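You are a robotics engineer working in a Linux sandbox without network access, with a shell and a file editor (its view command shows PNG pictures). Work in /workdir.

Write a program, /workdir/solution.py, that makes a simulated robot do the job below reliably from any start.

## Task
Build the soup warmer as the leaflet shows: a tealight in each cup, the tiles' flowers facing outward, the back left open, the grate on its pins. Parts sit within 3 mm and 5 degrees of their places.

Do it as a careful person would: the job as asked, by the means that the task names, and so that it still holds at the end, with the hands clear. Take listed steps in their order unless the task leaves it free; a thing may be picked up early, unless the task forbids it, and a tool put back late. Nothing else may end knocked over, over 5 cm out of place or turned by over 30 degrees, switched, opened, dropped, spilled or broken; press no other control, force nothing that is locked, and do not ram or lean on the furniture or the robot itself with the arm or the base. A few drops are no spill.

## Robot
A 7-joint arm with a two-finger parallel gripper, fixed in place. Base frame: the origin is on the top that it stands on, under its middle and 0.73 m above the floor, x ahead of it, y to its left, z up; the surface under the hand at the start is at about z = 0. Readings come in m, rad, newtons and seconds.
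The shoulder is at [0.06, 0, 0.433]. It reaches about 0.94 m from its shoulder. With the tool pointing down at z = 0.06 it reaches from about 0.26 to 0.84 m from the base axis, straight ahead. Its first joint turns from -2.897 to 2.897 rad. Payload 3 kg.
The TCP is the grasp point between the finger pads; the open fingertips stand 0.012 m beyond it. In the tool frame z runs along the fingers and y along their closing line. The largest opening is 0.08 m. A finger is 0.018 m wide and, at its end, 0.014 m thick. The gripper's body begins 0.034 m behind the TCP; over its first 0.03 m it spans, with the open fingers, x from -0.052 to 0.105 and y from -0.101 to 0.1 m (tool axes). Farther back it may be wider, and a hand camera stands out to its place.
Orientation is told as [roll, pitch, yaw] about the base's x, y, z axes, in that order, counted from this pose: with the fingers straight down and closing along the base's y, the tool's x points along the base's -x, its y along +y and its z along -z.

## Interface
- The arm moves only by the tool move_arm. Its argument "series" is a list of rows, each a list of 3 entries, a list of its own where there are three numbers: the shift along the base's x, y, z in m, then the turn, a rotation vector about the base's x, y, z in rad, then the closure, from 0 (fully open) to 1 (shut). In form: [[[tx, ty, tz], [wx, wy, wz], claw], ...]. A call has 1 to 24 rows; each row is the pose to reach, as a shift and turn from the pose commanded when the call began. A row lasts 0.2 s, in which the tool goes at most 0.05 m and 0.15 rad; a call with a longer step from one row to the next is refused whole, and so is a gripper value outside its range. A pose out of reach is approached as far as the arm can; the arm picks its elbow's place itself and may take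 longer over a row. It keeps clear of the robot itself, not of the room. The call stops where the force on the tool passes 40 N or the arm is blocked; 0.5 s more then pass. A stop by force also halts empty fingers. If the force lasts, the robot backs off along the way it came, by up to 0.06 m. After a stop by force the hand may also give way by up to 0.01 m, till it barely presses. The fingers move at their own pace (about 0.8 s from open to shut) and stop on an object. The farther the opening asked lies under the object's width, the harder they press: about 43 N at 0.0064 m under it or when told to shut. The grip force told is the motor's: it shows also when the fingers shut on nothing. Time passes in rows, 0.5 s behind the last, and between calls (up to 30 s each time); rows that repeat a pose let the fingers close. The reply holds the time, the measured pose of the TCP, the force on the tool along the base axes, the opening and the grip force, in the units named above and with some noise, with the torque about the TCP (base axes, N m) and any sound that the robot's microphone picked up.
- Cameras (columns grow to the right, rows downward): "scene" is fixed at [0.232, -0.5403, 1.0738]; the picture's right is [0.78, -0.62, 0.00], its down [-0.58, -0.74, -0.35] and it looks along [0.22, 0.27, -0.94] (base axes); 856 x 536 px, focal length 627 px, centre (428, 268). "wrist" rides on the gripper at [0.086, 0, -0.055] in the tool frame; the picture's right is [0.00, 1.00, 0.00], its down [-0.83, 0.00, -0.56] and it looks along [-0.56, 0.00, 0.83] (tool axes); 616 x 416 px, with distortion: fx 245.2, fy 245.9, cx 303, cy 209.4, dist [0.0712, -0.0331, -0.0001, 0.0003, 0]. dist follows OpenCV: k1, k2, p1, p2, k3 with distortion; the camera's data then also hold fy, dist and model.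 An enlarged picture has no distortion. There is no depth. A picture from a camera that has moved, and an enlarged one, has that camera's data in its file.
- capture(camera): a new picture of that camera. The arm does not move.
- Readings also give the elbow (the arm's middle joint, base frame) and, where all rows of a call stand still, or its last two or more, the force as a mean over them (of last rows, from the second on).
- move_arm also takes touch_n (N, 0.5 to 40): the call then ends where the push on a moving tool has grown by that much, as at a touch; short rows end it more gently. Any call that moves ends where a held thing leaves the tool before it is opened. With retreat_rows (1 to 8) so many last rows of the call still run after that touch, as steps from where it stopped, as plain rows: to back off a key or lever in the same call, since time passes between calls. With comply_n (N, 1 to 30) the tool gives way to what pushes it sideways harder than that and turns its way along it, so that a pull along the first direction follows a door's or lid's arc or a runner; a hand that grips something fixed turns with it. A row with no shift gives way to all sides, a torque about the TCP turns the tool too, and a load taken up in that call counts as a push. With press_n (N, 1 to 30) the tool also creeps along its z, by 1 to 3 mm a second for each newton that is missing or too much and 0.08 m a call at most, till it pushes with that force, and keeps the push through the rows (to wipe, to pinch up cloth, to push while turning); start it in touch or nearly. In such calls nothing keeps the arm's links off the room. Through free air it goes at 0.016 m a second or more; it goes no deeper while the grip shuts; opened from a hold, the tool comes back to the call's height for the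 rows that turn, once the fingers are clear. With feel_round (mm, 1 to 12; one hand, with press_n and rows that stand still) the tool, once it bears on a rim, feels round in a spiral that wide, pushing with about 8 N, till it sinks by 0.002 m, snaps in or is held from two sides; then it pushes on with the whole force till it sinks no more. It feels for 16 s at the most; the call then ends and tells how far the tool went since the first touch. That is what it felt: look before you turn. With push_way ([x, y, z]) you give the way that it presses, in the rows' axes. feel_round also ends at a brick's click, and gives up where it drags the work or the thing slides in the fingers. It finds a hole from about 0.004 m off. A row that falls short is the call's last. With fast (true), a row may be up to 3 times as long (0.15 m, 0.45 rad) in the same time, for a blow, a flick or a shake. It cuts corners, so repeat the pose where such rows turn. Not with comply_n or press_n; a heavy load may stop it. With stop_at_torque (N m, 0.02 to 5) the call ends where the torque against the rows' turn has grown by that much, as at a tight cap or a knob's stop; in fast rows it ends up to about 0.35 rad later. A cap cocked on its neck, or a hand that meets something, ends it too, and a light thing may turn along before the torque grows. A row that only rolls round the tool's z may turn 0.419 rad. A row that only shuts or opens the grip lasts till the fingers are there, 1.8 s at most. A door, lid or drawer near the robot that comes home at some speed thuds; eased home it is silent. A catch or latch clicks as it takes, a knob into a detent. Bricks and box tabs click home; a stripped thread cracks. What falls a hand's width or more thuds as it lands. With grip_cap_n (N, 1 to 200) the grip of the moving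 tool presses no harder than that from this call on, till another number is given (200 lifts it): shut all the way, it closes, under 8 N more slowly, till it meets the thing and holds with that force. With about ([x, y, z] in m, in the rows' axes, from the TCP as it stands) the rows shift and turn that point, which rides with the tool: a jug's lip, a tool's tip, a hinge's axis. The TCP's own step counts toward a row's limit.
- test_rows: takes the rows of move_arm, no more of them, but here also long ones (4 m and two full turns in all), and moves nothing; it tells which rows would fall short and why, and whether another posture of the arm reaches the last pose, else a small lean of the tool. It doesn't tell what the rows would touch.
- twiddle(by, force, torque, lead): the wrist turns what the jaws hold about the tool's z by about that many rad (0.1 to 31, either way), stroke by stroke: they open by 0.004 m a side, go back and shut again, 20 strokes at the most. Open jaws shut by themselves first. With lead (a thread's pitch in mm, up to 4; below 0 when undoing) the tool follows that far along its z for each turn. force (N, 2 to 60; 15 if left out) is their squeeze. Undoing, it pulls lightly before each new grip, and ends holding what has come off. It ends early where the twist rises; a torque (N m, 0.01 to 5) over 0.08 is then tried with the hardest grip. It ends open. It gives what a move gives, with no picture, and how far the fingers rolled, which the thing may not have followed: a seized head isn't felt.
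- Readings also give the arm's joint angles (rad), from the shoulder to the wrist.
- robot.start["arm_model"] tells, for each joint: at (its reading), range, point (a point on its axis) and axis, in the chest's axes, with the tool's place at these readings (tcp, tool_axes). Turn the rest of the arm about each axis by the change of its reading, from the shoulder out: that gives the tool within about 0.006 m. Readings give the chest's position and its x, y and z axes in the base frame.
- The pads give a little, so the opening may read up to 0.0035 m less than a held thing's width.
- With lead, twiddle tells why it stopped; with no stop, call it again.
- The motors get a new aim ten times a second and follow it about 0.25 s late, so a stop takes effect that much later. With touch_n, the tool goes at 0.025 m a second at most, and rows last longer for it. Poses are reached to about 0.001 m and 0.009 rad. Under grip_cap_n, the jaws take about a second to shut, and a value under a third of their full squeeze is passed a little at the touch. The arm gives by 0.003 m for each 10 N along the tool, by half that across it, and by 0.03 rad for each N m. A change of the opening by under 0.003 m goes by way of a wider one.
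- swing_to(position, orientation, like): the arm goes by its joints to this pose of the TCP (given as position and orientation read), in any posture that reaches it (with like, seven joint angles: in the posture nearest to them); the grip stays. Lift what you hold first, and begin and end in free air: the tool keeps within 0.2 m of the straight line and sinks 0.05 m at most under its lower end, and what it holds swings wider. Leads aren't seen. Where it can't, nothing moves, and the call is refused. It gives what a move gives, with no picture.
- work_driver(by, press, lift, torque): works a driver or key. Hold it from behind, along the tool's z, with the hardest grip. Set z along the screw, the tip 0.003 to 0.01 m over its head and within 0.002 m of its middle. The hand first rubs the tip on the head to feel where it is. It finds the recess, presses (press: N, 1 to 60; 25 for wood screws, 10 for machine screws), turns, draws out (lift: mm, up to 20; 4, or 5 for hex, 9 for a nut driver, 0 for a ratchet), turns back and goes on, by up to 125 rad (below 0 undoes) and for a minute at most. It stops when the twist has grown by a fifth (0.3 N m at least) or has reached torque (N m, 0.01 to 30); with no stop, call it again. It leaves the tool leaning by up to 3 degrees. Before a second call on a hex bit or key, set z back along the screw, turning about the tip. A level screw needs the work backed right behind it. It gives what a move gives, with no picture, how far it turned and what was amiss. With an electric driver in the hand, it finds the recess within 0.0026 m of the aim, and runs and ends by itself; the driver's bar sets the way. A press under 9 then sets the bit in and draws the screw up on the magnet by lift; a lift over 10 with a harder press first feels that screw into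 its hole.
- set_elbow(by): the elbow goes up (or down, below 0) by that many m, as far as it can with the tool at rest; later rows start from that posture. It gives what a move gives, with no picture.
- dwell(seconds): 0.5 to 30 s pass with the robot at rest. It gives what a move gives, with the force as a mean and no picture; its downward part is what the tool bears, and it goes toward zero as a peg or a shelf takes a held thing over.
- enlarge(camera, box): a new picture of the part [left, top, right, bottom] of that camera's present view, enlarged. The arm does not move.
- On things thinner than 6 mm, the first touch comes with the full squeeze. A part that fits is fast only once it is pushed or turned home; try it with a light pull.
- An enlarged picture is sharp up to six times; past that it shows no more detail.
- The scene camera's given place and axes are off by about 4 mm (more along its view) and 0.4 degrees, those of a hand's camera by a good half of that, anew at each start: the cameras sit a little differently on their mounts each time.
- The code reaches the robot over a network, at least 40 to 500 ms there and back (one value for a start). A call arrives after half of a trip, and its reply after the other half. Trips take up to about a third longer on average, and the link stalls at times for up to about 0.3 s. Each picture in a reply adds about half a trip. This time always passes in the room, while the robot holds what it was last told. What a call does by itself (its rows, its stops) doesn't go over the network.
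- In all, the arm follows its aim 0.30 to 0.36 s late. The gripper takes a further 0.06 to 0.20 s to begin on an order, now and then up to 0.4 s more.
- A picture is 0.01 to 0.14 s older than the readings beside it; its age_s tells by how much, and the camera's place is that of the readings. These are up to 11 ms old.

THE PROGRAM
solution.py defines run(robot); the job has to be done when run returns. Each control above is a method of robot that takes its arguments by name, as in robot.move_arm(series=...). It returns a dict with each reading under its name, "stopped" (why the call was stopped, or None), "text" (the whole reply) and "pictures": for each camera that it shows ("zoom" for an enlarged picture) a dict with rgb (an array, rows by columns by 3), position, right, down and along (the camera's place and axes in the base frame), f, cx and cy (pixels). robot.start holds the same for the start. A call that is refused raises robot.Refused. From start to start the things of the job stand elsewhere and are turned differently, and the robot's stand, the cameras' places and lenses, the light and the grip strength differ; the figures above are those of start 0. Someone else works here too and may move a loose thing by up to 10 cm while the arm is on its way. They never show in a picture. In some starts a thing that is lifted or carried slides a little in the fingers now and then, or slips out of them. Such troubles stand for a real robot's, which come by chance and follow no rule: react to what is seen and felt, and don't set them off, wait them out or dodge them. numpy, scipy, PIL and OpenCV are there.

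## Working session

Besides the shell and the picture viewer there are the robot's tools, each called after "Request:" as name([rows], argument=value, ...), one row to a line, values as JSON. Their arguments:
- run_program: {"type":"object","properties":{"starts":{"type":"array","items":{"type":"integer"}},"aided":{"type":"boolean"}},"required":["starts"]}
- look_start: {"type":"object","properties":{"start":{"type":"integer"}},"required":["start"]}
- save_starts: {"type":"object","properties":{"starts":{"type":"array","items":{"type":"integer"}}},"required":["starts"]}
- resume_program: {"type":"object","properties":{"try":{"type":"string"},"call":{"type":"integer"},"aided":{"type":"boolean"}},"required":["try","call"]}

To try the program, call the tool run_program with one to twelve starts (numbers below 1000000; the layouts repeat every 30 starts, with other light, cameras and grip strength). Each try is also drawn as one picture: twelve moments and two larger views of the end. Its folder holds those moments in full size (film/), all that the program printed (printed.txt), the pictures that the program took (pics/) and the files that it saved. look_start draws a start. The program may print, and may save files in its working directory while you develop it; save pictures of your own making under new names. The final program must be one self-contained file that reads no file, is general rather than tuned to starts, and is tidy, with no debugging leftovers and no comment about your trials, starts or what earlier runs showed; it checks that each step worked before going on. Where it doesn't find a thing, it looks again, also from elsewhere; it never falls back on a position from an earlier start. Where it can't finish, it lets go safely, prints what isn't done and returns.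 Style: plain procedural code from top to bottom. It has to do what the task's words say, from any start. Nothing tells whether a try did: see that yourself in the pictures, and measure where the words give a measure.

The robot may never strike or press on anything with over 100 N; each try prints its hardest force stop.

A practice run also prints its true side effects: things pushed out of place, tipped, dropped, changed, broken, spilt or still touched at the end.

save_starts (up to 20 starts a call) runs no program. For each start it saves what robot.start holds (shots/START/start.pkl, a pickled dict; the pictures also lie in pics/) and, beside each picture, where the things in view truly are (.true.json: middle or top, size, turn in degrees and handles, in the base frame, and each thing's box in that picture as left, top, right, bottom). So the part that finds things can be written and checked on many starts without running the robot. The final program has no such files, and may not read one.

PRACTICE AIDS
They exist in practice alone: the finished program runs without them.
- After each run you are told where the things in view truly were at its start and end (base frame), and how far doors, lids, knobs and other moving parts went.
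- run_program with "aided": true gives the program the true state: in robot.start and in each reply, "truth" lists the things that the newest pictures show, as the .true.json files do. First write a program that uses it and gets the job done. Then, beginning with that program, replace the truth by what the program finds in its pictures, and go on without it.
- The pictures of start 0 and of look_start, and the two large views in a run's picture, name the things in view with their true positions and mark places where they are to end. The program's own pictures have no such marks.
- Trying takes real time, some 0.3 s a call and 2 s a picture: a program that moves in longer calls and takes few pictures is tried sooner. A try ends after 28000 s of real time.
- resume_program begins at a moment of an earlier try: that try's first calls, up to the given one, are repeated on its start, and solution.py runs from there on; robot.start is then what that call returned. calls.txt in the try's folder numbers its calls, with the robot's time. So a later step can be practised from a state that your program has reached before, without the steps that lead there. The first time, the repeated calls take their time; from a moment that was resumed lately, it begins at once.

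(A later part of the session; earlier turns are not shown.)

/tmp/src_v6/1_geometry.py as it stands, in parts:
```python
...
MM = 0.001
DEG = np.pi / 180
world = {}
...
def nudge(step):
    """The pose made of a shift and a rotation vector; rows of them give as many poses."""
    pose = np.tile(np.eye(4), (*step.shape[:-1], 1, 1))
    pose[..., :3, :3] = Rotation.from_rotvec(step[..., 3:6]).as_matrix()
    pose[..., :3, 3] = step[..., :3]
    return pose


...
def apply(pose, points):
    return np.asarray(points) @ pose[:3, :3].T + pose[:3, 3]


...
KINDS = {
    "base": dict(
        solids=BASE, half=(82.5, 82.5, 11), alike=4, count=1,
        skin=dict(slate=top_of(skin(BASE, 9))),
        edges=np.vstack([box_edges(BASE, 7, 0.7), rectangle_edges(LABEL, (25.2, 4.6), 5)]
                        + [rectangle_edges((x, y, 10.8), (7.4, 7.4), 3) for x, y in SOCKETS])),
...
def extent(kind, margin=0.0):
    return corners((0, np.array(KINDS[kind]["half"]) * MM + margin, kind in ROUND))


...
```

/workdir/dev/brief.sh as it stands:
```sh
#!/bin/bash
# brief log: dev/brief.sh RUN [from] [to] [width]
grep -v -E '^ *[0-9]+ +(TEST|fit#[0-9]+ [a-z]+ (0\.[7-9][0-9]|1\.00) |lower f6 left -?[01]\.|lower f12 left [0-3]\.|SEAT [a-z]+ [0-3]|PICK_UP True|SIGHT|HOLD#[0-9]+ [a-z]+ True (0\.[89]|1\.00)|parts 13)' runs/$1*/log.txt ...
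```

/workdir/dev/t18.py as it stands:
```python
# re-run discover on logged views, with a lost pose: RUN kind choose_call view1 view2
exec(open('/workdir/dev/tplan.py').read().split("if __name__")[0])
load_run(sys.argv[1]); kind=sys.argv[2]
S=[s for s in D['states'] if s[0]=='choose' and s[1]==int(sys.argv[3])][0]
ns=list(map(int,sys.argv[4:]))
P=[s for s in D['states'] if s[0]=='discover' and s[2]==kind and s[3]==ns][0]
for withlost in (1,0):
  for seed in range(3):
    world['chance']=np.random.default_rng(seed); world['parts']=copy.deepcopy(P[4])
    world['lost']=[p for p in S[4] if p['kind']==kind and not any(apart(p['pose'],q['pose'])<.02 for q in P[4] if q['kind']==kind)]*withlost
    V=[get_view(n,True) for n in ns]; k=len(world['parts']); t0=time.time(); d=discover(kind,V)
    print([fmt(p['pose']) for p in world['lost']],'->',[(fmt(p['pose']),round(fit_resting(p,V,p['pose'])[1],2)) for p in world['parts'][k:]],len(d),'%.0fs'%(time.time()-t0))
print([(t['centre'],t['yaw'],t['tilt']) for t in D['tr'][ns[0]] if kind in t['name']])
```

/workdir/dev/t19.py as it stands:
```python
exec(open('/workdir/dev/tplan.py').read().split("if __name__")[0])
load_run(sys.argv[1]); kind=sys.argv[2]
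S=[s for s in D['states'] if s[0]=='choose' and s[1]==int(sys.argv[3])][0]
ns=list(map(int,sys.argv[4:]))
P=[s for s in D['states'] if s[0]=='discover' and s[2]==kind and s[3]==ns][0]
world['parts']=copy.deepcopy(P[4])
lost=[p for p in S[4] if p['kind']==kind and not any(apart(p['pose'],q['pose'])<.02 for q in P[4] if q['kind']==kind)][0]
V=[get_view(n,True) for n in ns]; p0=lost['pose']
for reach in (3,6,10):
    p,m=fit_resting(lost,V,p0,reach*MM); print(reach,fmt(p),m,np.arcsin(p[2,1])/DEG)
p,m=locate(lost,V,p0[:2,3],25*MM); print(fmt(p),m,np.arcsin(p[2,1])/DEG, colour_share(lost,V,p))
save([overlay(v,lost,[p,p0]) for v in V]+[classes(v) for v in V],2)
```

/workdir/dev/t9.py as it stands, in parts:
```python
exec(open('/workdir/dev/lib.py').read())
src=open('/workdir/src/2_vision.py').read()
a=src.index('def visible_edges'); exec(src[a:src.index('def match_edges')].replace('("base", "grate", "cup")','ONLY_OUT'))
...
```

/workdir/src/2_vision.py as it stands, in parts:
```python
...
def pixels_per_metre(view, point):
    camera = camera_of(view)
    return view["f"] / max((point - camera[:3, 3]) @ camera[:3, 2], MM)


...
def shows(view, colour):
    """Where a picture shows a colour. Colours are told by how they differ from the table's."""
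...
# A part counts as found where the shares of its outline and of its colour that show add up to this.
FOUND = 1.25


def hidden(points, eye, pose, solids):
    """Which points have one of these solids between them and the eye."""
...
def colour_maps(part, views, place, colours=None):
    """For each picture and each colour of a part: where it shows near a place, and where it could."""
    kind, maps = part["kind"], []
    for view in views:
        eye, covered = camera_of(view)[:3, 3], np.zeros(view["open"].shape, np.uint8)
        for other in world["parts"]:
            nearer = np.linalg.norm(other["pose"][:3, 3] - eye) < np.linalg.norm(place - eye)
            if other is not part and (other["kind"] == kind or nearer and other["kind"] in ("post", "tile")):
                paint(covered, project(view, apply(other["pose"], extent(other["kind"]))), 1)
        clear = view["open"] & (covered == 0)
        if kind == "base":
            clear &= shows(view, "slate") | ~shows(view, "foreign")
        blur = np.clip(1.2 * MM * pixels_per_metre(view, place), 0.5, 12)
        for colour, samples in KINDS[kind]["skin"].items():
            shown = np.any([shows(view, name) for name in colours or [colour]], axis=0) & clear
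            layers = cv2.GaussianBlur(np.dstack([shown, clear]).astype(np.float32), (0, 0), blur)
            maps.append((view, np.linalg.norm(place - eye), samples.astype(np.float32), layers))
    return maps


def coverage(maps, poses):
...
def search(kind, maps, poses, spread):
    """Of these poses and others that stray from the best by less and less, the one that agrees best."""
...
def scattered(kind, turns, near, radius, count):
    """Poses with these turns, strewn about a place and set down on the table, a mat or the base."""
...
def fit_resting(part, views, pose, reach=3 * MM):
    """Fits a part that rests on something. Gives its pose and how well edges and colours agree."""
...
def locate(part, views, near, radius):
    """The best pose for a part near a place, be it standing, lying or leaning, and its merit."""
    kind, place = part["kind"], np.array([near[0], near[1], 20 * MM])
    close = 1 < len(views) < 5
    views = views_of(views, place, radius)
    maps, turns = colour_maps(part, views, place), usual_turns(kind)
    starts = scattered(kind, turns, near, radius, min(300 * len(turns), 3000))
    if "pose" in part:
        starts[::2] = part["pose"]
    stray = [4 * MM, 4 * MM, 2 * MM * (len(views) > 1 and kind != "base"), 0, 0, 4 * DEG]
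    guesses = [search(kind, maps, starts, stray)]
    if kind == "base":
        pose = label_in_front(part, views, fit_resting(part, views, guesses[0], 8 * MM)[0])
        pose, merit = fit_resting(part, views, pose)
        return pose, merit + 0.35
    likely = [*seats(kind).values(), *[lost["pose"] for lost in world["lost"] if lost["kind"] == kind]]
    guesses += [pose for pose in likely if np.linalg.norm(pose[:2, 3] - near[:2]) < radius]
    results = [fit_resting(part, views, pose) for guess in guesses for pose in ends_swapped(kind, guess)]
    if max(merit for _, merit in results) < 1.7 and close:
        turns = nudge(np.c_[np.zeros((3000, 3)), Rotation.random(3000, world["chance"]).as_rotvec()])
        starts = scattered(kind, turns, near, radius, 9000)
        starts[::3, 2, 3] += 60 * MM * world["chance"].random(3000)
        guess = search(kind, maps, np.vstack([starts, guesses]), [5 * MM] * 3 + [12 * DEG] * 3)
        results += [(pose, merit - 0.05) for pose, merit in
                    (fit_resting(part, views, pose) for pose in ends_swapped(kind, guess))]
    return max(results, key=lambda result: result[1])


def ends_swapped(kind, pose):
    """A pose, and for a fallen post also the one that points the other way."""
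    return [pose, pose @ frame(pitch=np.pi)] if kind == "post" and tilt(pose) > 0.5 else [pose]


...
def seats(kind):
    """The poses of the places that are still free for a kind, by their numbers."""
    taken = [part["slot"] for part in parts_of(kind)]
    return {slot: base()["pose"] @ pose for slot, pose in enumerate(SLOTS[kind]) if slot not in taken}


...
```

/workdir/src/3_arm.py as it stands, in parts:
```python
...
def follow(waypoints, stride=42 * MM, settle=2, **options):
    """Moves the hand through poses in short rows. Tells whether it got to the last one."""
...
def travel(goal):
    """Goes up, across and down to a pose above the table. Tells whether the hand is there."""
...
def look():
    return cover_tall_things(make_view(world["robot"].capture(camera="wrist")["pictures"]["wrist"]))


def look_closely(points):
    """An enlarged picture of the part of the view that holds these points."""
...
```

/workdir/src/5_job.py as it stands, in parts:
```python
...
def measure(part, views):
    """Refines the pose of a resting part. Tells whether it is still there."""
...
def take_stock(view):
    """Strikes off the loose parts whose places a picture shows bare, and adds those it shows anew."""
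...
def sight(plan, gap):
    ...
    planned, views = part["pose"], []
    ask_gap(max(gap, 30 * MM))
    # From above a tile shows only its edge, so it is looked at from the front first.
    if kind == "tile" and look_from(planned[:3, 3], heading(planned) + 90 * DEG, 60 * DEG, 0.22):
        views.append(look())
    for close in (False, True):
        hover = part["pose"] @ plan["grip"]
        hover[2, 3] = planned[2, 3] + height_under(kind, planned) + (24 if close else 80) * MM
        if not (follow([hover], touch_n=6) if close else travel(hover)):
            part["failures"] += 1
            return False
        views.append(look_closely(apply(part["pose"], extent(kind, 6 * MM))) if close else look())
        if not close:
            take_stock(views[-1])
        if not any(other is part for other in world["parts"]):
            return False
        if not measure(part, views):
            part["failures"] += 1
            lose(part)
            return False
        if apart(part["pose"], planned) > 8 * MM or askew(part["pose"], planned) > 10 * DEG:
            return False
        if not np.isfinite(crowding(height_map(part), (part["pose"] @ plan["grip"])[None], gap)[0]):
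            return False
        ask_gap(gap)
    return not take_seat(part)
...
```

View /workdir/v/a.png

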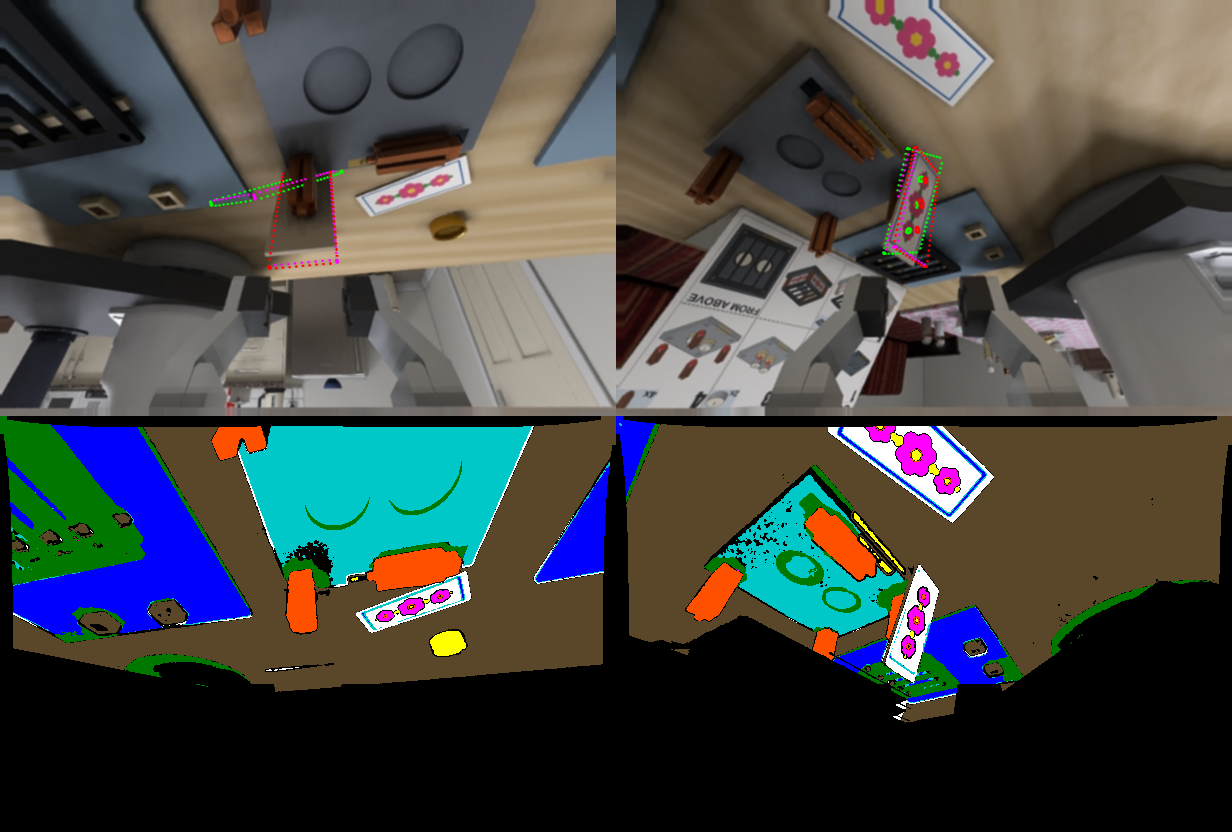

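```bash
cd /workdir; python3 - <<'E'
def sub(f,a,b):
    s=open(f).read(); assert s.count(a)==1,(f,a,s.count(a)); open(f,'w').write(s.replace(a,b))
sub('src/2_vision.py','''        clear = view["open"] & (covered == 0)
        if kind == "base":
            clear &= shows(view, "slate") | ~shows(view, "foreign")
        blur = np.clip(1.2 * MM * pixels_per_metre(view, place), 0.5, 12)
        for colour, samples in KINDS[kind]["skin"].items():
            shown = np.any([shows(view, name) for name in colours or [colour]], axis=0) & clear
            layers = cv2.GaussianBlur(np.dstack([shown, clear]).astype(np.float32), (0, 0), blur)
''','''        blur = np.clip(1.2 * MM * pixels_per_metre(view, place), 0.5, 12)
        for colour, samples in KINDS[kind]["skin"].items():
            shown = np.any([shows(view, name) for name in colours or [colour]], axis=0)
            clear = view["open"] & (covered == 0)
            if colour in NEUTRAL:
                clear &= shown | ~shows(view, NEUTRAL[colour])
            layers = cv2.GaussianBlur(np.dstack([shown & clear, clear]).astype(np.float32), (0, 0), blur)
''')
sub('src/2_vision.py','''FOUND = 1.25
''','''FOUND = 1.25
# What counts neither for nor against a colour: things stand on the base, and shaded beige is like wood.
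NEUTRAL = dict(slate="foreign", beige="wood")
''')
E
python3 dev/t19.py 019_start129 tile 309 315 317; python3 dev/t18.py 019_start129 tile 309 315 317 & python3 dev/t18.py 019_start125 tile 170 180 182; wait; cat dev/refit.py
```

```text
3 (338 -32 59 y-47 t90) 1.055149158797699 -11.64150477960863
6 (339 -31 59 y-46 t90) 1.1040698093591312 -9.984034676579217
10 (341 -30 59 y-53 t88) 1.4141818111882976 -14.855364436699789
(344 -37 65 y-48 t92) 1.3760836733238893 -15.52688391801835 0.7780389805864593
['(437 -196 59 y-45 t90)'] -> [('(437 -196 58 y-45 t90)', np.float64(1.67))] 0 4s
['(437 -196 59 y-45 t90)'] -> [('(437 -196 58 y-45 t90)', np.float64(1.67))] 0 4s
['(437 -196 59 y-45 t90)'] -> [('(437 -196 58 y-45 t90)', np.float64(1.67))] 0 2s
[] -> [('(437 -196 58 y-45 t90)', np.float64(1.67))] 1 5s
[] -> [('(437 -196 58 y-45 t90)', np.float64(1.67))] 1 6s
[] -> [] 4 11s
[([0.436, -0.196, 0.058], -135.0, 90), ([0.716, -0.221, 0.033], -46.0, 5), ([0.748, -0.19, 0.033], -46.0, 0)]
['(337 -32 59 y-45 t90)'] -> [('(344 -37 65 y-48 t92)', np.float64(1.41))] 1 7s
['(337 -32 59 y-45 t90)'] -> [('(344 -37 65 y-48 t91)', np.float64(1.41))] 1 6s
['(337 -32 59 y-45 t90)'] -> [('(342 -27 57 y-45 t89)', np.float64(1.74))] 0 3s
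[] -> [('(375 62 17 y16 t100)', np.float64(1.28))] 2 7s
[] -> [('(344 -39 66 y-49 t87)', np.float64(1.44))] 1 6s
[] -> [('(342 -27 57 y-45 t89)', np.float64(1.74))] 0 3s
[([0.37, -0.16, 0.002], -23.0, 90), ([0.713, -0.156, 0.033], -41.0, 0), ([0.342, -0.028, 0.057], -136.0, 90)]
# re-run recorded holds / resting fits with the current source; prints error statistics by kind
exec(open('/workdir/dev/lib.py').read())
import collections
mode=sys.argv[1]; kinds=sys.argv[2].split(','); runs=sys.argv[3:] or ['012_start%d'%n for n in (31,38,40,43,46,47,49,54)]
R=collections.defaultdict(list)
for run in runs:
    load_run(run); cnt=collections.Counter(); prev=None
    for k,F in enumerate(D['fits']):
        kind=F['kind']
        if kind not in kinds: continue
        hold='sigma' not in F
        if (mode=='hold')!=hold or len(F['views'])>2: continue
        if cnt[kind]>=10: continue
        t=truth_of(F['views'][-1],kind,F['pose'])
        if t is None: continue
        e0=np.linalg.norm(F['pose'][:3,3]-t['centre'])
        if not hold and (e0>9*MM or F['pivot'] is not None or abs(F['sigma'][0]-4*MM)>1e-6): continue
        if hold and e0>25*MM: continue
        key=(F['views'][-1],)
        if key==prev: continue
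        prev=key; cnt[kind]+=1
        part,views,F=get_fit(k); world['parts'].append(part)
        if hold:
            world['held']=part; world['hand']=views[0]['hand']; world['hold']=inv(world['hand'])@F['pose']; world['gap']=views[0]['gap']
            look_closely=lambda pts:views[0]
            best=[0]; _fit=fit
            def fit(*a,**kw):
                r=_fit(*a,**kw); best[0]=max(best[0],r[1]); return r
            ok=measure_hold(); fit=_fit; world['held']=None; share=best[0]
        else:
            best=[0]; _fit=fit
            def fit(*a,**kw):
                r=_fit(*a,**kw); best[0]=max(best[0],r[1]); return r
            ok=measure(part,views); fit=_fit; share=best[0]
        e=(part['pose'][:3,3]-t['centre'])*1000; tl=tilt(part['pose'])/DEG-t['tilt']
        per=360/KINDS[kind]['alike'] if kind!='tile' else 180
        ey=0 if kind in ROUND or t['tilt']>20 else (heading(part['pose'])/DEG-t['yaw']+per/2)%per-per/2
        R[kind].append((np.hypot(*e[:2]),e[2],tl,ey,share,ok))
        if not ok or np.linalg.norm(e)>2.6 or abs(tl)>3 and kind!='tile' or abs(ey)>2.5: print(run,k,kind,ok,'%.2f'%share,e,'tilt %.1f yaw %.1f e0 %.1f'%(tl,ey,e0*1000))
for kind,r in R.items():
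    r=np.array(r,float); print(kind,len(r),'xy rms %.2f z mean %.2f sd %.2f tilt %.2f yaw %.2f share p5 %.2f med %.2f ok %.2f'%(np.sqrt((r[:,0]**2).mean()),r[:,1].mean(),r[:,1].std(),np.abs(r[:,2]).mean(),np.abs(r[:,3]).mean(),np.percentile(r[:,4],5),np.median(r[:,4]),r[:,5].mean()))
```

```bash
cd /workdir; python3 - <<'E'
def sub(f,a,b):
    s=open(f).read(); assert s.count(a)==1,(f,a,s.count(a)); open(f,'w').write(s.replace(a,b))
s=open('src/2_vision.py').read()
a=s.index('    results = [fit_resting(part, views, pose) for guess in guesses'); b=s.index('def ends_swapped')
s=s[:a]+'''    pose, merit = best_fit(part, views, guesses)
    if merit < 1.7 and close:
        turns = nudge(np.c_[np.zeros((3000, 3)), Rotation.random(3000, world["chance"]).as_rotvec()])
        starts = scattered(kind, turns, near, radius, 9000)
        starts[::3, 2, 3] += 60 * MM * world["chance"].random(3000)
        guesses = [search(kind, maps, np.vstack([starts, guesses]), [5 * MM] * 3 + [12 * DEG] * 3)]
        for _ in range(4):
            other, other_merit = best_fit(part, views, guesses)
            if other_merit > merit + 0.05:
                pose, merit = other, other_merit
            if not 1 < merit < 1.55:
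                break
            guesses = pose @ nudge(world["chance"].normal(size=(8, 6)) * ([6 * MM] * 3 + [2 * DEG] * 3))
    return pose, merit


def best_fit(part, views, guesses):
    results = [fit_resting(part, views, pose) for guess in guesses for pose in ends_swapped(part["kind"], guess)]
    return max(results, key=lambda result: result[1])


'''+s[b:]
open('src/2_vision.py','w').write(s)
sub('src/5_job.py','''        if not (follow([hover], touch_n=6) if close else travel(hover)):
            part["failures"] += 1
            return False
        views.append(look_closely(apply(part["pose"], extent(kind, 6 * MM))) if close else look())
        if not close:
            take_stock(views[-1])
        if not any(other is part for other in world["parts"]):
            return False
        if not measure(part, views):
''','''        arrived = follow([hover], touch_n=6) if close else travel(hover)
        views.append(look_closely(apply(part["pose"], extent(kind, 6 * MM))) if close else look())
        if not close:
            take_stock(views[-1])
        if not any(other is part for other in world["parts"]):
            return False
        if not (arrived and measure(part, views)):
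''')
E
python3 dev/t18.py 019_start129 tile 309 315 317 & python3 dev/t18.py 019_start125 tile 170 180 182; wait; cat dev/tfind.py
```

```text
['(437 -196 59 y-45 t90)'] -> [('(437 -196 58 y-45 t90)', np.float64(1.67))] 0 3s
['(437 -196 59 y-45 t90)'] -> [('(437 -196 58 y-45 t90)', np.float64(1.67))] 0 3s
['(437 -196 59 y-45 t90)'] -> [('(437 -196 58 y-45 t90)', np.float64(1.67))] 0 2s
[] -> [('(437 -196 58 y-45 t90)', np.float64(1.67))] 1 5s
[] -> [('(437 -196 58 y-45 t90)', np.float64(1.67))] 1 5s
[] -> [] 4 8s
[([0.436, -0.196, 0.058], -135.0, 90), ([0.716, -0.221, 0.033], -46.0, 5), ([0.748, -0.19, 0.033], -46.0, 0)]
['(337 -32 59 y-45 t90)'] -> [('(344 -37 65 y-48 t92)', np.float64(1.41))] 1 9s
['(337 -32 59 y-45 t90)'] -> [('(344 -37 65 y-48 t91)', np.float64(1.41))] 1 10s
['(337 -32 59 y-45 t90)'] -> [('(342 -27 57 y-45 t89)', np.float64(1.74))] 0 5s
[] -> [('(379 64 19 y34 t101)', np.float64(1.38))] 2 8s
[] -> [('(342 -29 57 y-46 t90)', np.float64(1.74))] 1 4s
[] -> [('(342 -27 57 y-45 t89)', np.float64(1.74))] 0 4s
[([0.37, -0.16, 0.002], -23.0, 90), ([0.713, -0.156, 0.033], -41.0, 0), ([0.342, -0.028, 0.057], -136.0, 90)]
# redo the discovery on the survey pictures of recorded runs
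exec(open('/workdir/dev/lib.py').read())
def err(p,T):
    ts=[t for t in T if p['kind'] in t['name']]
    t=min(ts,key=lambda t:np.linalg.norm(t['centre']-p['pose'][:3,3]))
    per=360 if p['kind']=='base' else 360/KINDS[p['kind']]['alike']
    if p['kind']=='tile' or t['tilt']>45: per=180
    e=(p['pose'][:3,3]-t['centre'])*1000; ey=0 if per==15 else (heading(p['pose'])/DEG-t['yaw']+per/2)%per-per/2
    return e,ey,tilt(p['pose'])/DEG-t['tilt']
if __name__=='__main__':
  for run in sys.argv[1:]:
    load_run(run); recalibrate(); world['parts']=[]; world['chance']=np.random.default_rng(0); t0=time.time()
    ns=sorted(D['pics'])[:7]; views=[get_view(n,tall=True) for n in ns]
    T=list({(t['name'],*np.round(np.array(t['centre'])*30)):t for n in ns for t in D['tr'][n] or []}.values())
    discover('base',views); o=''
    for k in LOOSE:
        d=discover(k,views)
        if missing(k): o+=' MISS %s %d %s'%(k,missing(k),np.round(np.array(d)*1000).astype(int).tolist())
    for p in world['parts']:
        e,ey,et=err(p,T)
        if np.linalg.norm(e)>3 or abs(ey)>2.5 or abs(et)>5: o+=' %s(%.0f %.0f %.0f y%.0f t%.0f)'%(p['kind'],*e,ey,et)
    print(run,len(world['parts']),'%.0fs'%(time.time()-t0),o)
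```

```bash
cd /workdir; python3 - <<'E'
s=open('src/2_vision.py').read()
a=s.index('    likely = [*seats(kind).values()'); b=s.index('def best_fit')
s=s[:a]+'''    last = [other["pose"] for other in world["lost"] + [part] if other["kind"] == kind and "pose" in other]
    last, free = ([pose for pose in poses if np.linalg.norm(pose[:2, 3] - near[:2]) < radius]
                  for poses in (last, seats(kind).values()))
    pose, merit = best_fit(part, views, guesses + last + free)
    if merit > 1.7 or not close:
        return pose, merit
    turns = nudge(np.c_[np.zeros((3000, 3)), Rotation.random(3000, world["chance"]).as_rotvec()])
    starts = scattered(kind, turns, near, radius, 9000)
    starts[::3, 2, 3] += 60 * MM * world["chance"].random(3000)
    guesses = [search(kind, maps, np.vstack([starts, guesses + last]), [5 * MM] * 3 + [12 * DEG] * 3)]
    guesses += [pose @ nudge(step) for pose in last
                for step in world["chance"].normal(size=(12, 6)) * ([4 * MM] * 3 + [3 * DEG] * 3)]
    other, other_merit = best_fit(part, views, guesses)
    return (other, other_merit) if other_merit > merit + 0.05 else (pose, merit)


'''+s[b:]
open('src/2_vision.py','w').write(s)
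E
python3 dev/t18.py 019_start129 tile 309 315 317 & python3 dev/tfind.py 016_start107 016_start76 016_start60 016_start64 016_start78 016_start66 016_start74 017_start62; wait
```

```text
['(337 -32 59 y-45 t90)'] -> [('(344 -37 65 y-48 t92)', np.float64(1.41))] 1 7s
['(337 -32 59 y-45 t90)'] -> [('(344 -37 65 y-48 t91)', np.float64(1.41))] 1 7s
['(337 -32 59 y-45 t90)'] -> [('(342 -27 57 y-45 t89)', np.float64(1.74))] 0 3s
[] -> [('(375 62 17 y16 t100)', np.float64(1.28))] 2 8s
[] -> [('(344 -39 66 y-49 t87)', np.float64(1.44))] 1 6s
[] -> [('(342 -27 57 y-45 t89)', np.float64(1.74))] 0 3s
[([0.37, -0.16, 0.002], -23.0, 90), ([0.713, -0.156, 0.033], -41.0, 0), ([0.342, -0.028, 0.057], -136.0, 90)]
016_start107 13 16s  post(-0 0 1 y-90 t-0) cup(1 -1 1 y0 t-14) tile(1 3 0 y2 t0)
016_start76 13 16s  cup(4 -2 -3 y0 t0)
016_start60 13 9s  post(-0 -1 0 y-44 t-0) post(-0 -1 -0 y3 t0)
016_start64 13 10s  post(-0 0 0 y-22 t-0) post(1 -0 -0 y6 t0)
016_start78 12 13s  MISS tile 1 [[784, -154], [758, -128], [806, -172]] post(1 0 0 y49 t-0) post(1 -0 -0 y4 t0) post(1 -0 -0 y-8 t0) cup(0 -0 -4 y0 t0)
016_start66 13 10s  cup(-0 -1 0 y0 t-12)
016_start74 13 10s  post(2 0 -0 y-3 t0) post(0 1 4 y-25 t0) cup(2 -2 -3 y0 t0)
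017_start62 13 12s  post(-1 0 0 y4 t0)
```

```bash
cd /workdir; python3 - <<'E'
def sub(f,a,b):
    s=open(f).read(); assert s.count(a)==1,(f,a,s.count(a)); open(f,'w').write(s.replace(a,b))
sub('src/2_vision.py','''    last, free = ([pose for pose in poses if np.linalg.norm(pose[:2, 3] - near[:2]) < radius]
                  for poses in (last, seats(kind).values()))
''','''    last = [pose for pose in last if np.linalg.norm(pose[:2, 3] - near[:2]) < radius + 60 * MM]
    free = [pose for pose in seats(kind).values() if np.linalg.norm(pose[:2, 3] - near[:2]) < radius]
''')
E
python3 dev/t18.py 019_start129 tile 309 315 317; grep -m3 "DISCOVER\|^ *[0-9]* parts" runs/016_start78/log.txt | cut -c1-200; (echo 'DROPS = dict(tile=2, grate=1); SKIP = ("cup","tealight")'; cat dev/drop.py) > /tmp/x.py; dev/build.sh debug /tmp/x.py
```

```text
['(337 -32 59 y-45 t90)'] -> [('(344 -37 65 y-48 t91)', np.float64(1.41))] 0 3s
['(337 -32 59 y-45 t90)'] -> [('(342 -29 58 y-46 t90)', np.float64(1.74))] 0 3s
['(337 -32 59 y-45 t90)'] -> [('(344 -37 65 y-48 t92)', np.float64(1.41))] 0 3s
[] -> [('(375 62 17 y16 t100)', np.float64(1.28))] 2 6s
[] -> [('(344 -39 66 y-49 t87)', np.float64(1.44))] 1 3s
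[] -> [('(342 -27 57 y-45 t89)', np.float64(1.74))] 0 2s
[([0.37, -0.16, 0.002], -23.0, 90), ([0.713, -0.156, 0.033], -41.0, 0), ([0.342, -0.028, 0.057], -136.0, 90)]
 29  DISCOVER tile [27, 29] ['(776.8 -149.2 32.7 y-45.0 t0.2)E(0.8 0.8 -0.3 y-0 t0)'] doubts []
 29 parts 13 baE(0.0 0.9 -0.0 y-0 t0) grE(1.0 1.1 -1.5 y-0 t0) poE(0.8 -0.0 0.2 y-41 t90) poE(1.7 -0.5 -1.5 y-10 t0) poE(0.6 -0.1 -1.3 y4 t0) poE(1.0 0.4 -1.7 y-1 t0) cuE(2.2 -0.8 -1.3 y0 t0) cuE(0.2 
111 DISCOVER post [109, 111] ['(353.8 -13.3 10.4 y139.4 t90.0)E(-0.2 0.7 0.4 y11 t90)'] doubts []
1832 solution.py
```

Request:
run_program(starts=[125,129,132,141], aided=true)

```text
start 125: the program ran to its end; ended at 669 s after 282 calls; force stops 0; side effects: none; picture: runs/020_start125/film.png
truly, at the start (base frame, m): warmer base middle [0.445, -0.092, 0.011], turned -45.0 degrees; candle cup middle [0.469, -0.249, 0.013], turned 65.0 degrees; tealight middle [0.583, -0.232, 0.016], turned -46.0 degrees; candle cup middle [0.496, -0.44, 0.009], turned -50.0 degrees; tealight middle [0.662, -0.337, 0.016], turned -120.0 degrees; grooved post middle [0.612, -0.383, 0.045], turned 83.0 degrees; grooved post middle [0.437, -0.335, 0.037], turned -97.0 degrees; grooved post middle [0.208, 0.187, 0.045], turned -73.0 degrees; grooved post middle [0.303, -0.08, 0.037], turned 4.0 degrees; flowered tile middle [0.682, -0.254, 0.033], turned -46.0 degrees; flowered tile middle [0.715, -0.222, 0.033], turned -46.0 degrees; flowered tile middle [0.748, -0.19, 0.033], turned -46.0 degrees; pot grate middle [0.301, 0.138, 0.021], turned -45.0 degrees; leaflet middle [0.496, 0.242, 0.133], turned -45.0 degrees; parts board middle [0.262, 0.113, 0.011], turned -45.0 degrees
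truly, at the end (base frame, m): warmer base middle [0.445, -0.092, 0.011], turned -45.0 degrees; candle cup middle [0.469, -0.249, 0.013], turned 66.0 degrees; tealight middle [0.583, -0.232, 0.016], turned -46.0 degrees; candle cup middle [0.496, -0.44, 0.009], turned -50.0 degrees; tealight middle [0.663, -0.336, 0.016], turned -120.0 degrees; grooved post middle [0.446, -0.184, 0.048], turned 45.0 degrees; grooved post middle [0.538, -0.092, 0.048], turned -45.0 degrees; grooved post middle [0.446, 0.0, 0.048], turned -45.0 degrees; grooved post middle [0.354, -0.092, 0.048], turned -45.0 degrees; flowered tile middle [0.401, -0.138, 0.047], turned -45.0 degrees; flowered tile middle [0.4, -0.046, 0.047], turned -135.0 degrees; flowered tile middle [0.492, -0.138, 0.047], turned 46.0 degrees; pot grate middle [0.446, -0.091, 0.081], turned -45.0 degrees; leaflet middle [0.496, 0.242, 0.133], turned -45.0 degrees; parts board middle [0.262, 0.113, 0.011], turned -45.0 degrees; parts board middle [0.657, -0.279, 0.011], turned -46.0 degrees

start 129: the program ran to its end; ended at 568 s after 244 calls; force stops 0; side effects: none; picture: runs/020_start129/film.png
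truly, at the start (base frame, m): warmer base middle [0.445, -0.021, 0.011], turned -45.0 degrees; candle cup middle [0.35, -0.263, 0.009], turned 66.0 degrees; tealight middle [0.576, -0.159, 0.016], turned -45.0 degrees; candle cup middle [0.524, -0.329, 0.009], turned -114.0 degrees; tealight middle [0.593, -0.247, 0.016], turned 82.0 degrees; grooved post middle [0.434, -0.223, 0.037], turned -17.0 degrees; grooved post middle [0.81, -0.043, 0.037], turned 99.0 degrees; grooved post middle [0.245, -0.075, 0.037], turned 124.0 degrees; grooved post middle [0.27, 0.068, 0.045], turned -124.0 degrees; flowered tile middle [0.676, -0.179, 0.033], turned -45.0 degrees; flowered tile middle [0.709, -0.147, 0.033], turned -45.0 degrees; flowered tile middle [0.741, -0.114, 0.033], turned -45.0 degrees; pot grate middle [0.3, 0.209, 0.021], turned -45.0 degrees; leaflet middle [0.489, 0.317, 0.133], turned -45.0 degrees; parts board middle [0.262, 0.184, 0.011], turned -45.0 degrees
truly, at the end (base frame, m): warmer base middle [0.445, -0.021, 0.011], turned -45.0 degrees; candle cup middle [0.35, -0.263, 0.009], turned 66.0 degrees; tealight middle [0.575, -0.16, 0.016], turned -45.0 degrees; candle cup middle [0.524, -0.329, 0.009], turned -114.0 degrees; tealight middle [0.592, -0.248, 0.016], turned 82.0 degrees; grooved post middle [0.537, -0.021, 0.048], turned 45.0 degrees; grooved post middle [0.446, 0.071, 0.048], turned 135.0 degrees; grooved post middle [0.445, -0.113, 0.048], turned 135.0 degrees; grooved post middle [0.353, -0.021, 0.048], turned -135.0 degrees; flowered tile middle [0.398, -0.067, 0.047], turned -45.0 degrees; flowered tile middle [0.491, -0.068, 0.047], turned 45.0 degrees; flowered tile middle [0.4, 0.026, 0.047], turned -135.0 degrees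; pot grate middle [0.373, 0.153, 0.018], turned -51.0 degrees; leaflet middle [0.489, 0.317, 0.133], turned -45.0 degrees
Not done: 1 of 1 grates are not in place.

start 132: the program ran to its end; ended at 1034 s after 442 calls; force stops 0; side effects: none; picture: runs/020_start132/film.png
truly, at the start (base frame, m): warmer base middle [0.38, 0.3, 0.011], turned 0.0 degrees; candle cup middle [0.558, 0.19, 0.017], turned -87.0 degrees; tealight middle [0.57, 0.295, 0.016], turned 0.0 degrees; candle cup middle [0.683, 0.179, 0.017], turned -24.0 degrees; tealight middle [0.655, 0.295, 0.016], turned 0.0 degrees; grooved post middle [0.555, 0.13, 0.037], turned -20.0 degrees; grooved post middle [0.819, 0.305, 0.037], turned -21.0 degrees; grooved post middle [0.251, 0.162, 0.037], turned -18.0 degrees; grooved post middle [0.493, 0.125, 0.037], turned -104.0 degrees; flowered tile middle [0.655, 0.351, 0.033], turned 0.0 degrees; flowered tile middle [0.655, 0.397, 0.033], turned 0.0 degrees; flowered tile middle [0.655, 0.443, 0.033], turned 0.0 degrees; pot grate middle [0.115, 0.36, 0.021], turned 0.0 degrees; parts board middle [0.655, 0.315, 0.011], turned 0.0 degrees
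truly, at the end (base frame, m): warmer base middle [0.38, 0.3, 0.011], turned 0.0 degrees; grooved post middle [0.445, 0.365, 0.048], turned 0.0 degrees; grooved post middle [0.315, 0.235, 0.048], turned -90.0 degrees; grooved post middle [0.319, 0.426, 0.01], turned -132.0 degrees; flowered tile middle [0.655, 0.397, 0.033], turned 0.0 degrees; flowered tile middle [0.655, 0.443, 0.033], turned 0.0 degrees; pot grate middle [0.115, 0.36, 0.021], turned 0.0 degrees; leaflet middle [0.186, 0.57, 0.133], turned 0.0 degrees; parts board middle [0.105, 0.315, 0.011], turned 0.0 degrees; parts board middle [0.655, 0.315, 0.011], turned 0.0 degrees
Not done: 1 of 4 posts are not in place.
Not done: 3 of 3 tiles are not in place.
Not done: 1 of 1 grates are not in place.

start 141: the program ran to its end; ended at 1218 s after 411 calls; force stops 0; side effects: none; picture: runs/020_start141/film.png
truly, at the start (base frame, m): warmer base middle [0.351, -0.099, 0.011], turned 47.0 degrees; candle cup middle [0.491, -0.299, 0.009], turned 41.0 degrees; tealight middle [0.576, -0.159, 0.016], turned -45.0 degrees; candle cup middle [0.583, -0.272, 0.017], turned -45.0 degrees; tealight middle [0.653, -0.289, 0.016], turned -51.0 degrees; grooved post middle [0.541, -0.231, 0.045], turned 147.0 degrees; grooved post middle [0.762, -0.306, 0.037], turned 10.0 degrees; grooved post middle [0.276, 0.088, 0.045], turned 114.0 degrees; grooved post middle [0.312, 0.025, 0.037], turned -4.0 degrees; flowered tile middle [0.676, -0.179, 0.033], turned -45.0 degrees; flowered tile middle [0.709, -0.147, 0.033], turned -45.0 degrees; flowered tile middle [0.741, -0.114, 0.033], turned -45.0 degrees; pot grate middle [0.298, 0.209, 0.021], turned -43.0 degrees; leaflet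 middle [0.519, 0.295, 0.133], turned -45.0 degrees; parts board middle [0.26, 0.182, 0.011], turned -43.0 degrees
truly, at the end (base frame, m): warmer base middle [0.351, -0.099, 0.011], turned 47.0 degrees; candle cup middle [0.491, -0.299, 0.009], turned 41.0 degrees; tealight middle [0.576, -0.159, 0.016], turned -45.0 degrees; candle cup middle [0.583, -0.272, 0.017], turned -45.0 degrees; tealight middle [0.653, -0.289, 0.016], turned -51.0 degrees; grooved post middle [0.259, -0.102, 0.048], turned -133.0 degrees; grooved post middle [0.443, -0.097, 0.048], turned 47.0 degrees; grooved post middle [0.348, -0.007, 0.048], turned 47.0 degrees; grooved post middle [0.353, -0.191, 0.048], turned -43.0 degrees; flowered tile middle [0.398, -0.082, 0.056], turned 162.0 degrees; flowered tile middle [0.397, -0.145, 0.047], turned 46.0 degrees; flowered tile middle [0.363, -0.204, 0.058], turned 137.0 degrees; pot grate middle [0.298, 0.209, 0.021], turned -43.0 degrees; leaflet middle [0.519, 0.295, 0.133], turned -45.0 degrees
Not done: 1 of 3 tiles are not in place.
Not done: 1 of 1 grates are not in place.
```

```bash
cd /workdir; dev/brief.sh 020_start132 20 999 175 | grep -v "LOOK_AROUND\|lower f3\|touch_n': 3" | head -70
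```

```text
 26 fit#23 tile 0.45 [1.67 -1.11 -1.11 | 0.0 0.1 2.6] E(-0.6 3.2 -1.0 y4 t0)
 26 fit#24 tile 0.52 [-0.38 3.23 0.98 | -0.1 -1.3 2.4] E(0.6 0.9 -11.2 y-1 t0)
 26 fit#25 tile 0.49 [1.09 -0.16 -0.31 | -2.0 3.0 -1.2] E(5.1 -0.7 -6.0 y4 t0)
 26 fit#26 tile 0.40 [-1.04 -1.46 0.40 | 0.2 -0.0 -0.8] E(-5.6 -3.5 6.4 y-2 t0)
 26 fit#27 tile 0.61 [4.52 0.87 -0.30 | 5.2 -3.4 -1.0] E(-0.4 2.8 2.0 y1 t0)
 26 fit#28 tile 0.38 [-1.66 0.23 -1.05 | 0.0 0.0 -1.0] E(6.5 -5.8 3.8 y-4 t0)
 26 fit#29 tile 0.54 [-0.86 -0.31 0.01 | -0.4 1.9 -0.6] E(0.4 3.0 2.9 y-4 t0)
 26 fit#30 tile 0.51 [-1.16 -0.61 0.70 | -0.1 0.1 -1.2] E(0.3 1.7 5.9 y-2 t0)
 26 fit#31 tile 0.38 [0.58 0.43 -0.45 | 0.2 2.3 2.8] E(5.9 6.6 4.2 y6 t0)
 26 fit#32 tile 0.35 [-1.93 0.15 0.82 | 2.0 0.5 0.9] E(1.4 -6.7 -4.2 y-5 t0)
 26 fit#33 tile 0.36 [-2.57 -0.15 -0.71 | 0.3 3.4 1.5] E(3.1 6.7 2.4 y1 t0)
 26 fit#34 tile 0.41 [-0.71 -0.15 2.59 | 0.1 0.0 0.4] E(-5.3 -0.2 -7.1 y-4 t0)
 26 fit#39 tile 0.58 [0.44 -0.10 0.24 | 3.9 -1.8 -0.2] E(-1.7 3.8 -9.1 y0 t0)
 26 fit#40 tile 0.38 [3.58 0.42 -0.50 | 0.0 0.0 -0.7] E(4.7 11.8 -1.5 y-5 t0)
 26 fit#41 tile 0.42 [-0.18 -0.69 -2.81 | 0.2 -0.1 -0.6] E(0.1 2.2 0.7 y3 t0)
 26 fit#42 tile 0.42 [1.29 0.53 -0.07 | 0.1 1.2 -0.3] E(-2.7 -0.2 -1.7 y3 t0)
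 26 fit#43 tile 0.68 [4.47 -1.85 0.27 | 0.3 0.0 -3.1] E(-0.2 -0.4 0.3 y-0 t0)
 26 fit#44 tile 0.40 [-1.18 1.04 0.89 | 0.3 0.1 -0.3] E(4.3 -0.8 4.8 y2 t0)
 26 fit#45 tile 0.54 [1.17 1.83 0.11 | 2.1 2.2 2.9] E(7.3 0.1 0.5 y-1 t0)
 26 fit#46 tile 0.39 [-2.09 1.90 -0.33 | 0.1 0.1 -0.6] E(-6.6 -0.7 1.6 y-3 t0)
 26 fit#47 tile 0.25 [-1.12 -0.41 -0.16 | 1.2 3.0 1.0] E(-7.6 -5.9 -6.9 y2 t0)
 26 fit#48 tile 0.30 [-0.33 0.03 1.37 | -0.0 0.0 -1.2] E(-6.3 1.9 -0.0 y-6 t0)
 26 fit#49 tile 0.34 [-0.33 -1.16 3.70 | 0.0 -0.1 -1.3] E(0.5 2.6 -0.5 y-2 t0)
 26 fit#50 tile 0.32 [1.65 0.51 -0.95 | -1.7 0.7 -0.2] E(7.6 0.4 1.0 y8 t0)
 26 DISCOVER tile [24, 26] ['(655.2 442.6 33.1 y0.0 t0.1)E(0.2 -0.4 0.1 y0 t0)'] doubts []
 26 mount [0.18 -0.83 0.06 | 0.0 -0.1 0.2]
 26 CHOOSE post cost 0.0 part (493.4 124.4 36.6 y74.8 t0.4) hand (493.3 124.3 57.6 y-15.2 t0.4) -> (445.1 234.4 68.5 y-0.0 t0.0) 
 42 CHOOSE post cost 0.0 part (555.5 129.6 36.6 y72.5 t0.6) hand (555.4 129.5 57.6 y72.5 t0.6) -> (445.2 364.7 68.5 y90.0 t0.0) 
 58 CHOOSE post cost 0.9 part (819.7 304.6 36.5 y68.4 t0.2) hand (817.8 305.3 57.2 y158.4 t19.1) -> (315.0 236.7 68.2 y90.0 t19.0) 
 72 MOVE {'touch_n': 12} z68.1 F [0.4, 0.6, -0.3] gap 0.0198 stopped in row 10: touch
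 74 CHOOSE post cost 3.0 part (251.2 161.5 36.5 y-17.2 t0.0) hand (252.6 161.1 67.4 y-17.2 t12.0) -> (315.1 366.1 78.3 y90.1 t12.0) 
 88 MOVE {'touch_n': 12} z89.4 F [0.2, 1.5, 1.2] gap 0.0199 stopped in row 8: touch
 88 lower f12 left 11.6 off [-0.75 0.48] 0.3
 89 MOVE {'press_n': 12, 'feel_round': 3, 'push_way': [0, 0, -1]} z86.1 F [0.7, 1.2, 7.5] gap 0.0199 mean force: [0.38, 0.68, 7.22] / the tool went since the first touch: [-0.
 89 INSERT False gap 19.9
 98 MOVE {'touch_n': 12} z86.8 F [0.5, 0.4, 0.7] gap 0.0198 stopped in row 10: touch
 98 lower f12 left 12.1 off [1.07 0.22] 0.4
 99 MOVE {'press_n': 12, 'feel_round': 3, 'push_way': [0, 0, -1]} z83.8 F [-0.5, 1.3, 5.8] gap 0.0198 mean force: [-0.11, 0.58, 7.25] / the tool went since the first touch: [-
 99 INSERT False gap 19.8
108 MOVE {'touch_n': 12} z83.4 F [-0.6, 1.8, 1.8] gap 0.0198 stopped in row 11: touch
108 lower f12 left 7.6 off [0.44 1.22] 0.4
109 MOVE {'press_n': 12, 'feel_round': 3, 'push_way': [0, 0, -1]} z81.0 F [-3.5, 0.7, 7.8] gap 0.0198 mean force: [0.09, 0.59, 7.18] / the tool went since the first touch: [0.
111 fit#84 post 0.10 [0.48 2.21 0.22 | -0.0 0.6 -1.2] E(-5.1 -57.0 37.7 y41 t90)
118 fit#85 post 0.15 [-0.95 1.44 0.25 | 0.0 0.0 1.9] E(-4.4 -58.5 37.7 y44 t90)
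118 fit#86 post 0.34 [-0.23 0.12 -0.66 | -0.1 -0.0 0.0] E(-2.8 -19.2 20.1 y-20 t90)
118 fit#87 post 0.27 [0.66 -0.16 0.49 | -1.2 -0.0 0.0] E(-3.0 -19.4 20.6 y-22 t90)
118 fit#88 post 0.15 [-0.95 1.44 0.25 | 0.0 0.0 1.9] E(-4.4 -58.5 37.7 y44 t90)
118 fit#89 post 0.15 [-1.44 -0.88 0.14 | -0.0 0.0 1.5] E(-4.4 -58.4 37.6 y43 t90)
118 fit#90 post 0.66 [0.04 -0.07 2.01 | -2.1 2.5 2.7] E(3.4 -7.3 4.9 y-2 t90)
118 fit#92 post 0.10 [0.09 -0.83 -0.19 | -1.0 0.0 0.8] E(-7.6 -50.3 39.0 y44 t90)
118 fit#93 post 0.20 [0.24 0.84 -0.72 | -0.0 -0.0 1.8] E(2.1 -52.9 30.9 y44 t90)
118 fit#94 post 0.13 [-1.02 0.59 0.22 | 0.0 0.0 0.1] E(-4.0 -57.6 35.9 y41 t90)
118 fit#95 post 0.16 [0.85 0.90 -0.31 | 0.0 0.0 -2.3] E(5.1 -61.1 42.8 y44 t90)
118 fit#96 post 0.16 [0.25 -0.90 0.77 | 0.0 0.0 1.0] E(-4.5 -58.4 37.5 y45 t90)
118 fit#97 post 0.11 [-1.93 1.16 -0.45 | 0.0 0.1 -1.7] E(-2.4 -56.0 43.8 y37 t90)
118 fit#98 post 0.17 [-0.59 -1.34 0.60 | 0.0 0.0 -0.4] E(-3.8 -57.2 42.9 y38 t90)
118 fit#99 post 0.11 [-1.26 -0.39 0.36 | 1.4 -0.4 -1.5] E(-3.7 -57.1 36.4 y44 t90)
118 fit#100 post 0.17 [1.92 0.10 -0.29 | -0.1 0.0 -0.5] E(0.9 -53.3 40.0 y39 t90)
118 fit#101 post 0.20 [-1.15 -2.08 -0.23 | -0.0 0.0 -0.2] E(5.4 -60.8 37.6 y39 t90)
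118 fit#102 post 0.24 [-0.96 -0.60 -0.27 | 2.6 1.0 -0.9] E(-2.8 -56.7 35.2 y40 t90)
118 fit#103 post 0.11 [-0.30 -0.72 -0.20 | -0.1 1.4 -0.1] E(-8.9 -56.2 30.2 y42 t90)
118 SEAT post None
118 CHOOSE post cost 40.7 part (318.2 420.2 11.7 y-44.3 t95.4) hand (317.6 423.5 37.3 y100.0 t24.0) -> (306.4 430.0 37.3 y100.0 t24.0) SLIDE
125 MOVE {'press_n': 5, 'push_way': [0, 0, -1]} z35.8 F [1.2, 0.4, 5.1] gap 0.0 mean force: [1.47, -0.45, 5.18]
126 LOSE post (308.6 427.3 10.1 y-41.9 t90.2)
134 DISCOVER post [130, 134] ['(308.7 427.1 10.1 y137.9 t90.0)E(0.7 0.1 0.1 y-0 t90)'] doubts []
134 CHOOSE post cost 40.5 part (308.7 427.1 10.1 y137.9 t90.0) hand (308.1 430.4 34.7 y100.0 t24.0) -> (320.6 427.0 34.7 y100.0 t24.0) SLIDE
142 MOVE {'press_n': 5, 'push_way': [0, 0, -1]} z34.8 F [-0.8, -0.4, 5.5] gap 0.0 mean force: [-0.92, 0.24, 5.6]
143 LOSE post (322.4 423.2 10.0 y138.2 t90.0)
150 DISCOVER post [147, 150] ['(321.2 423.6 10.1 y138.1 t90.1)E(0.2 -0.4 0.1 y0 t90)'] doubts []
```

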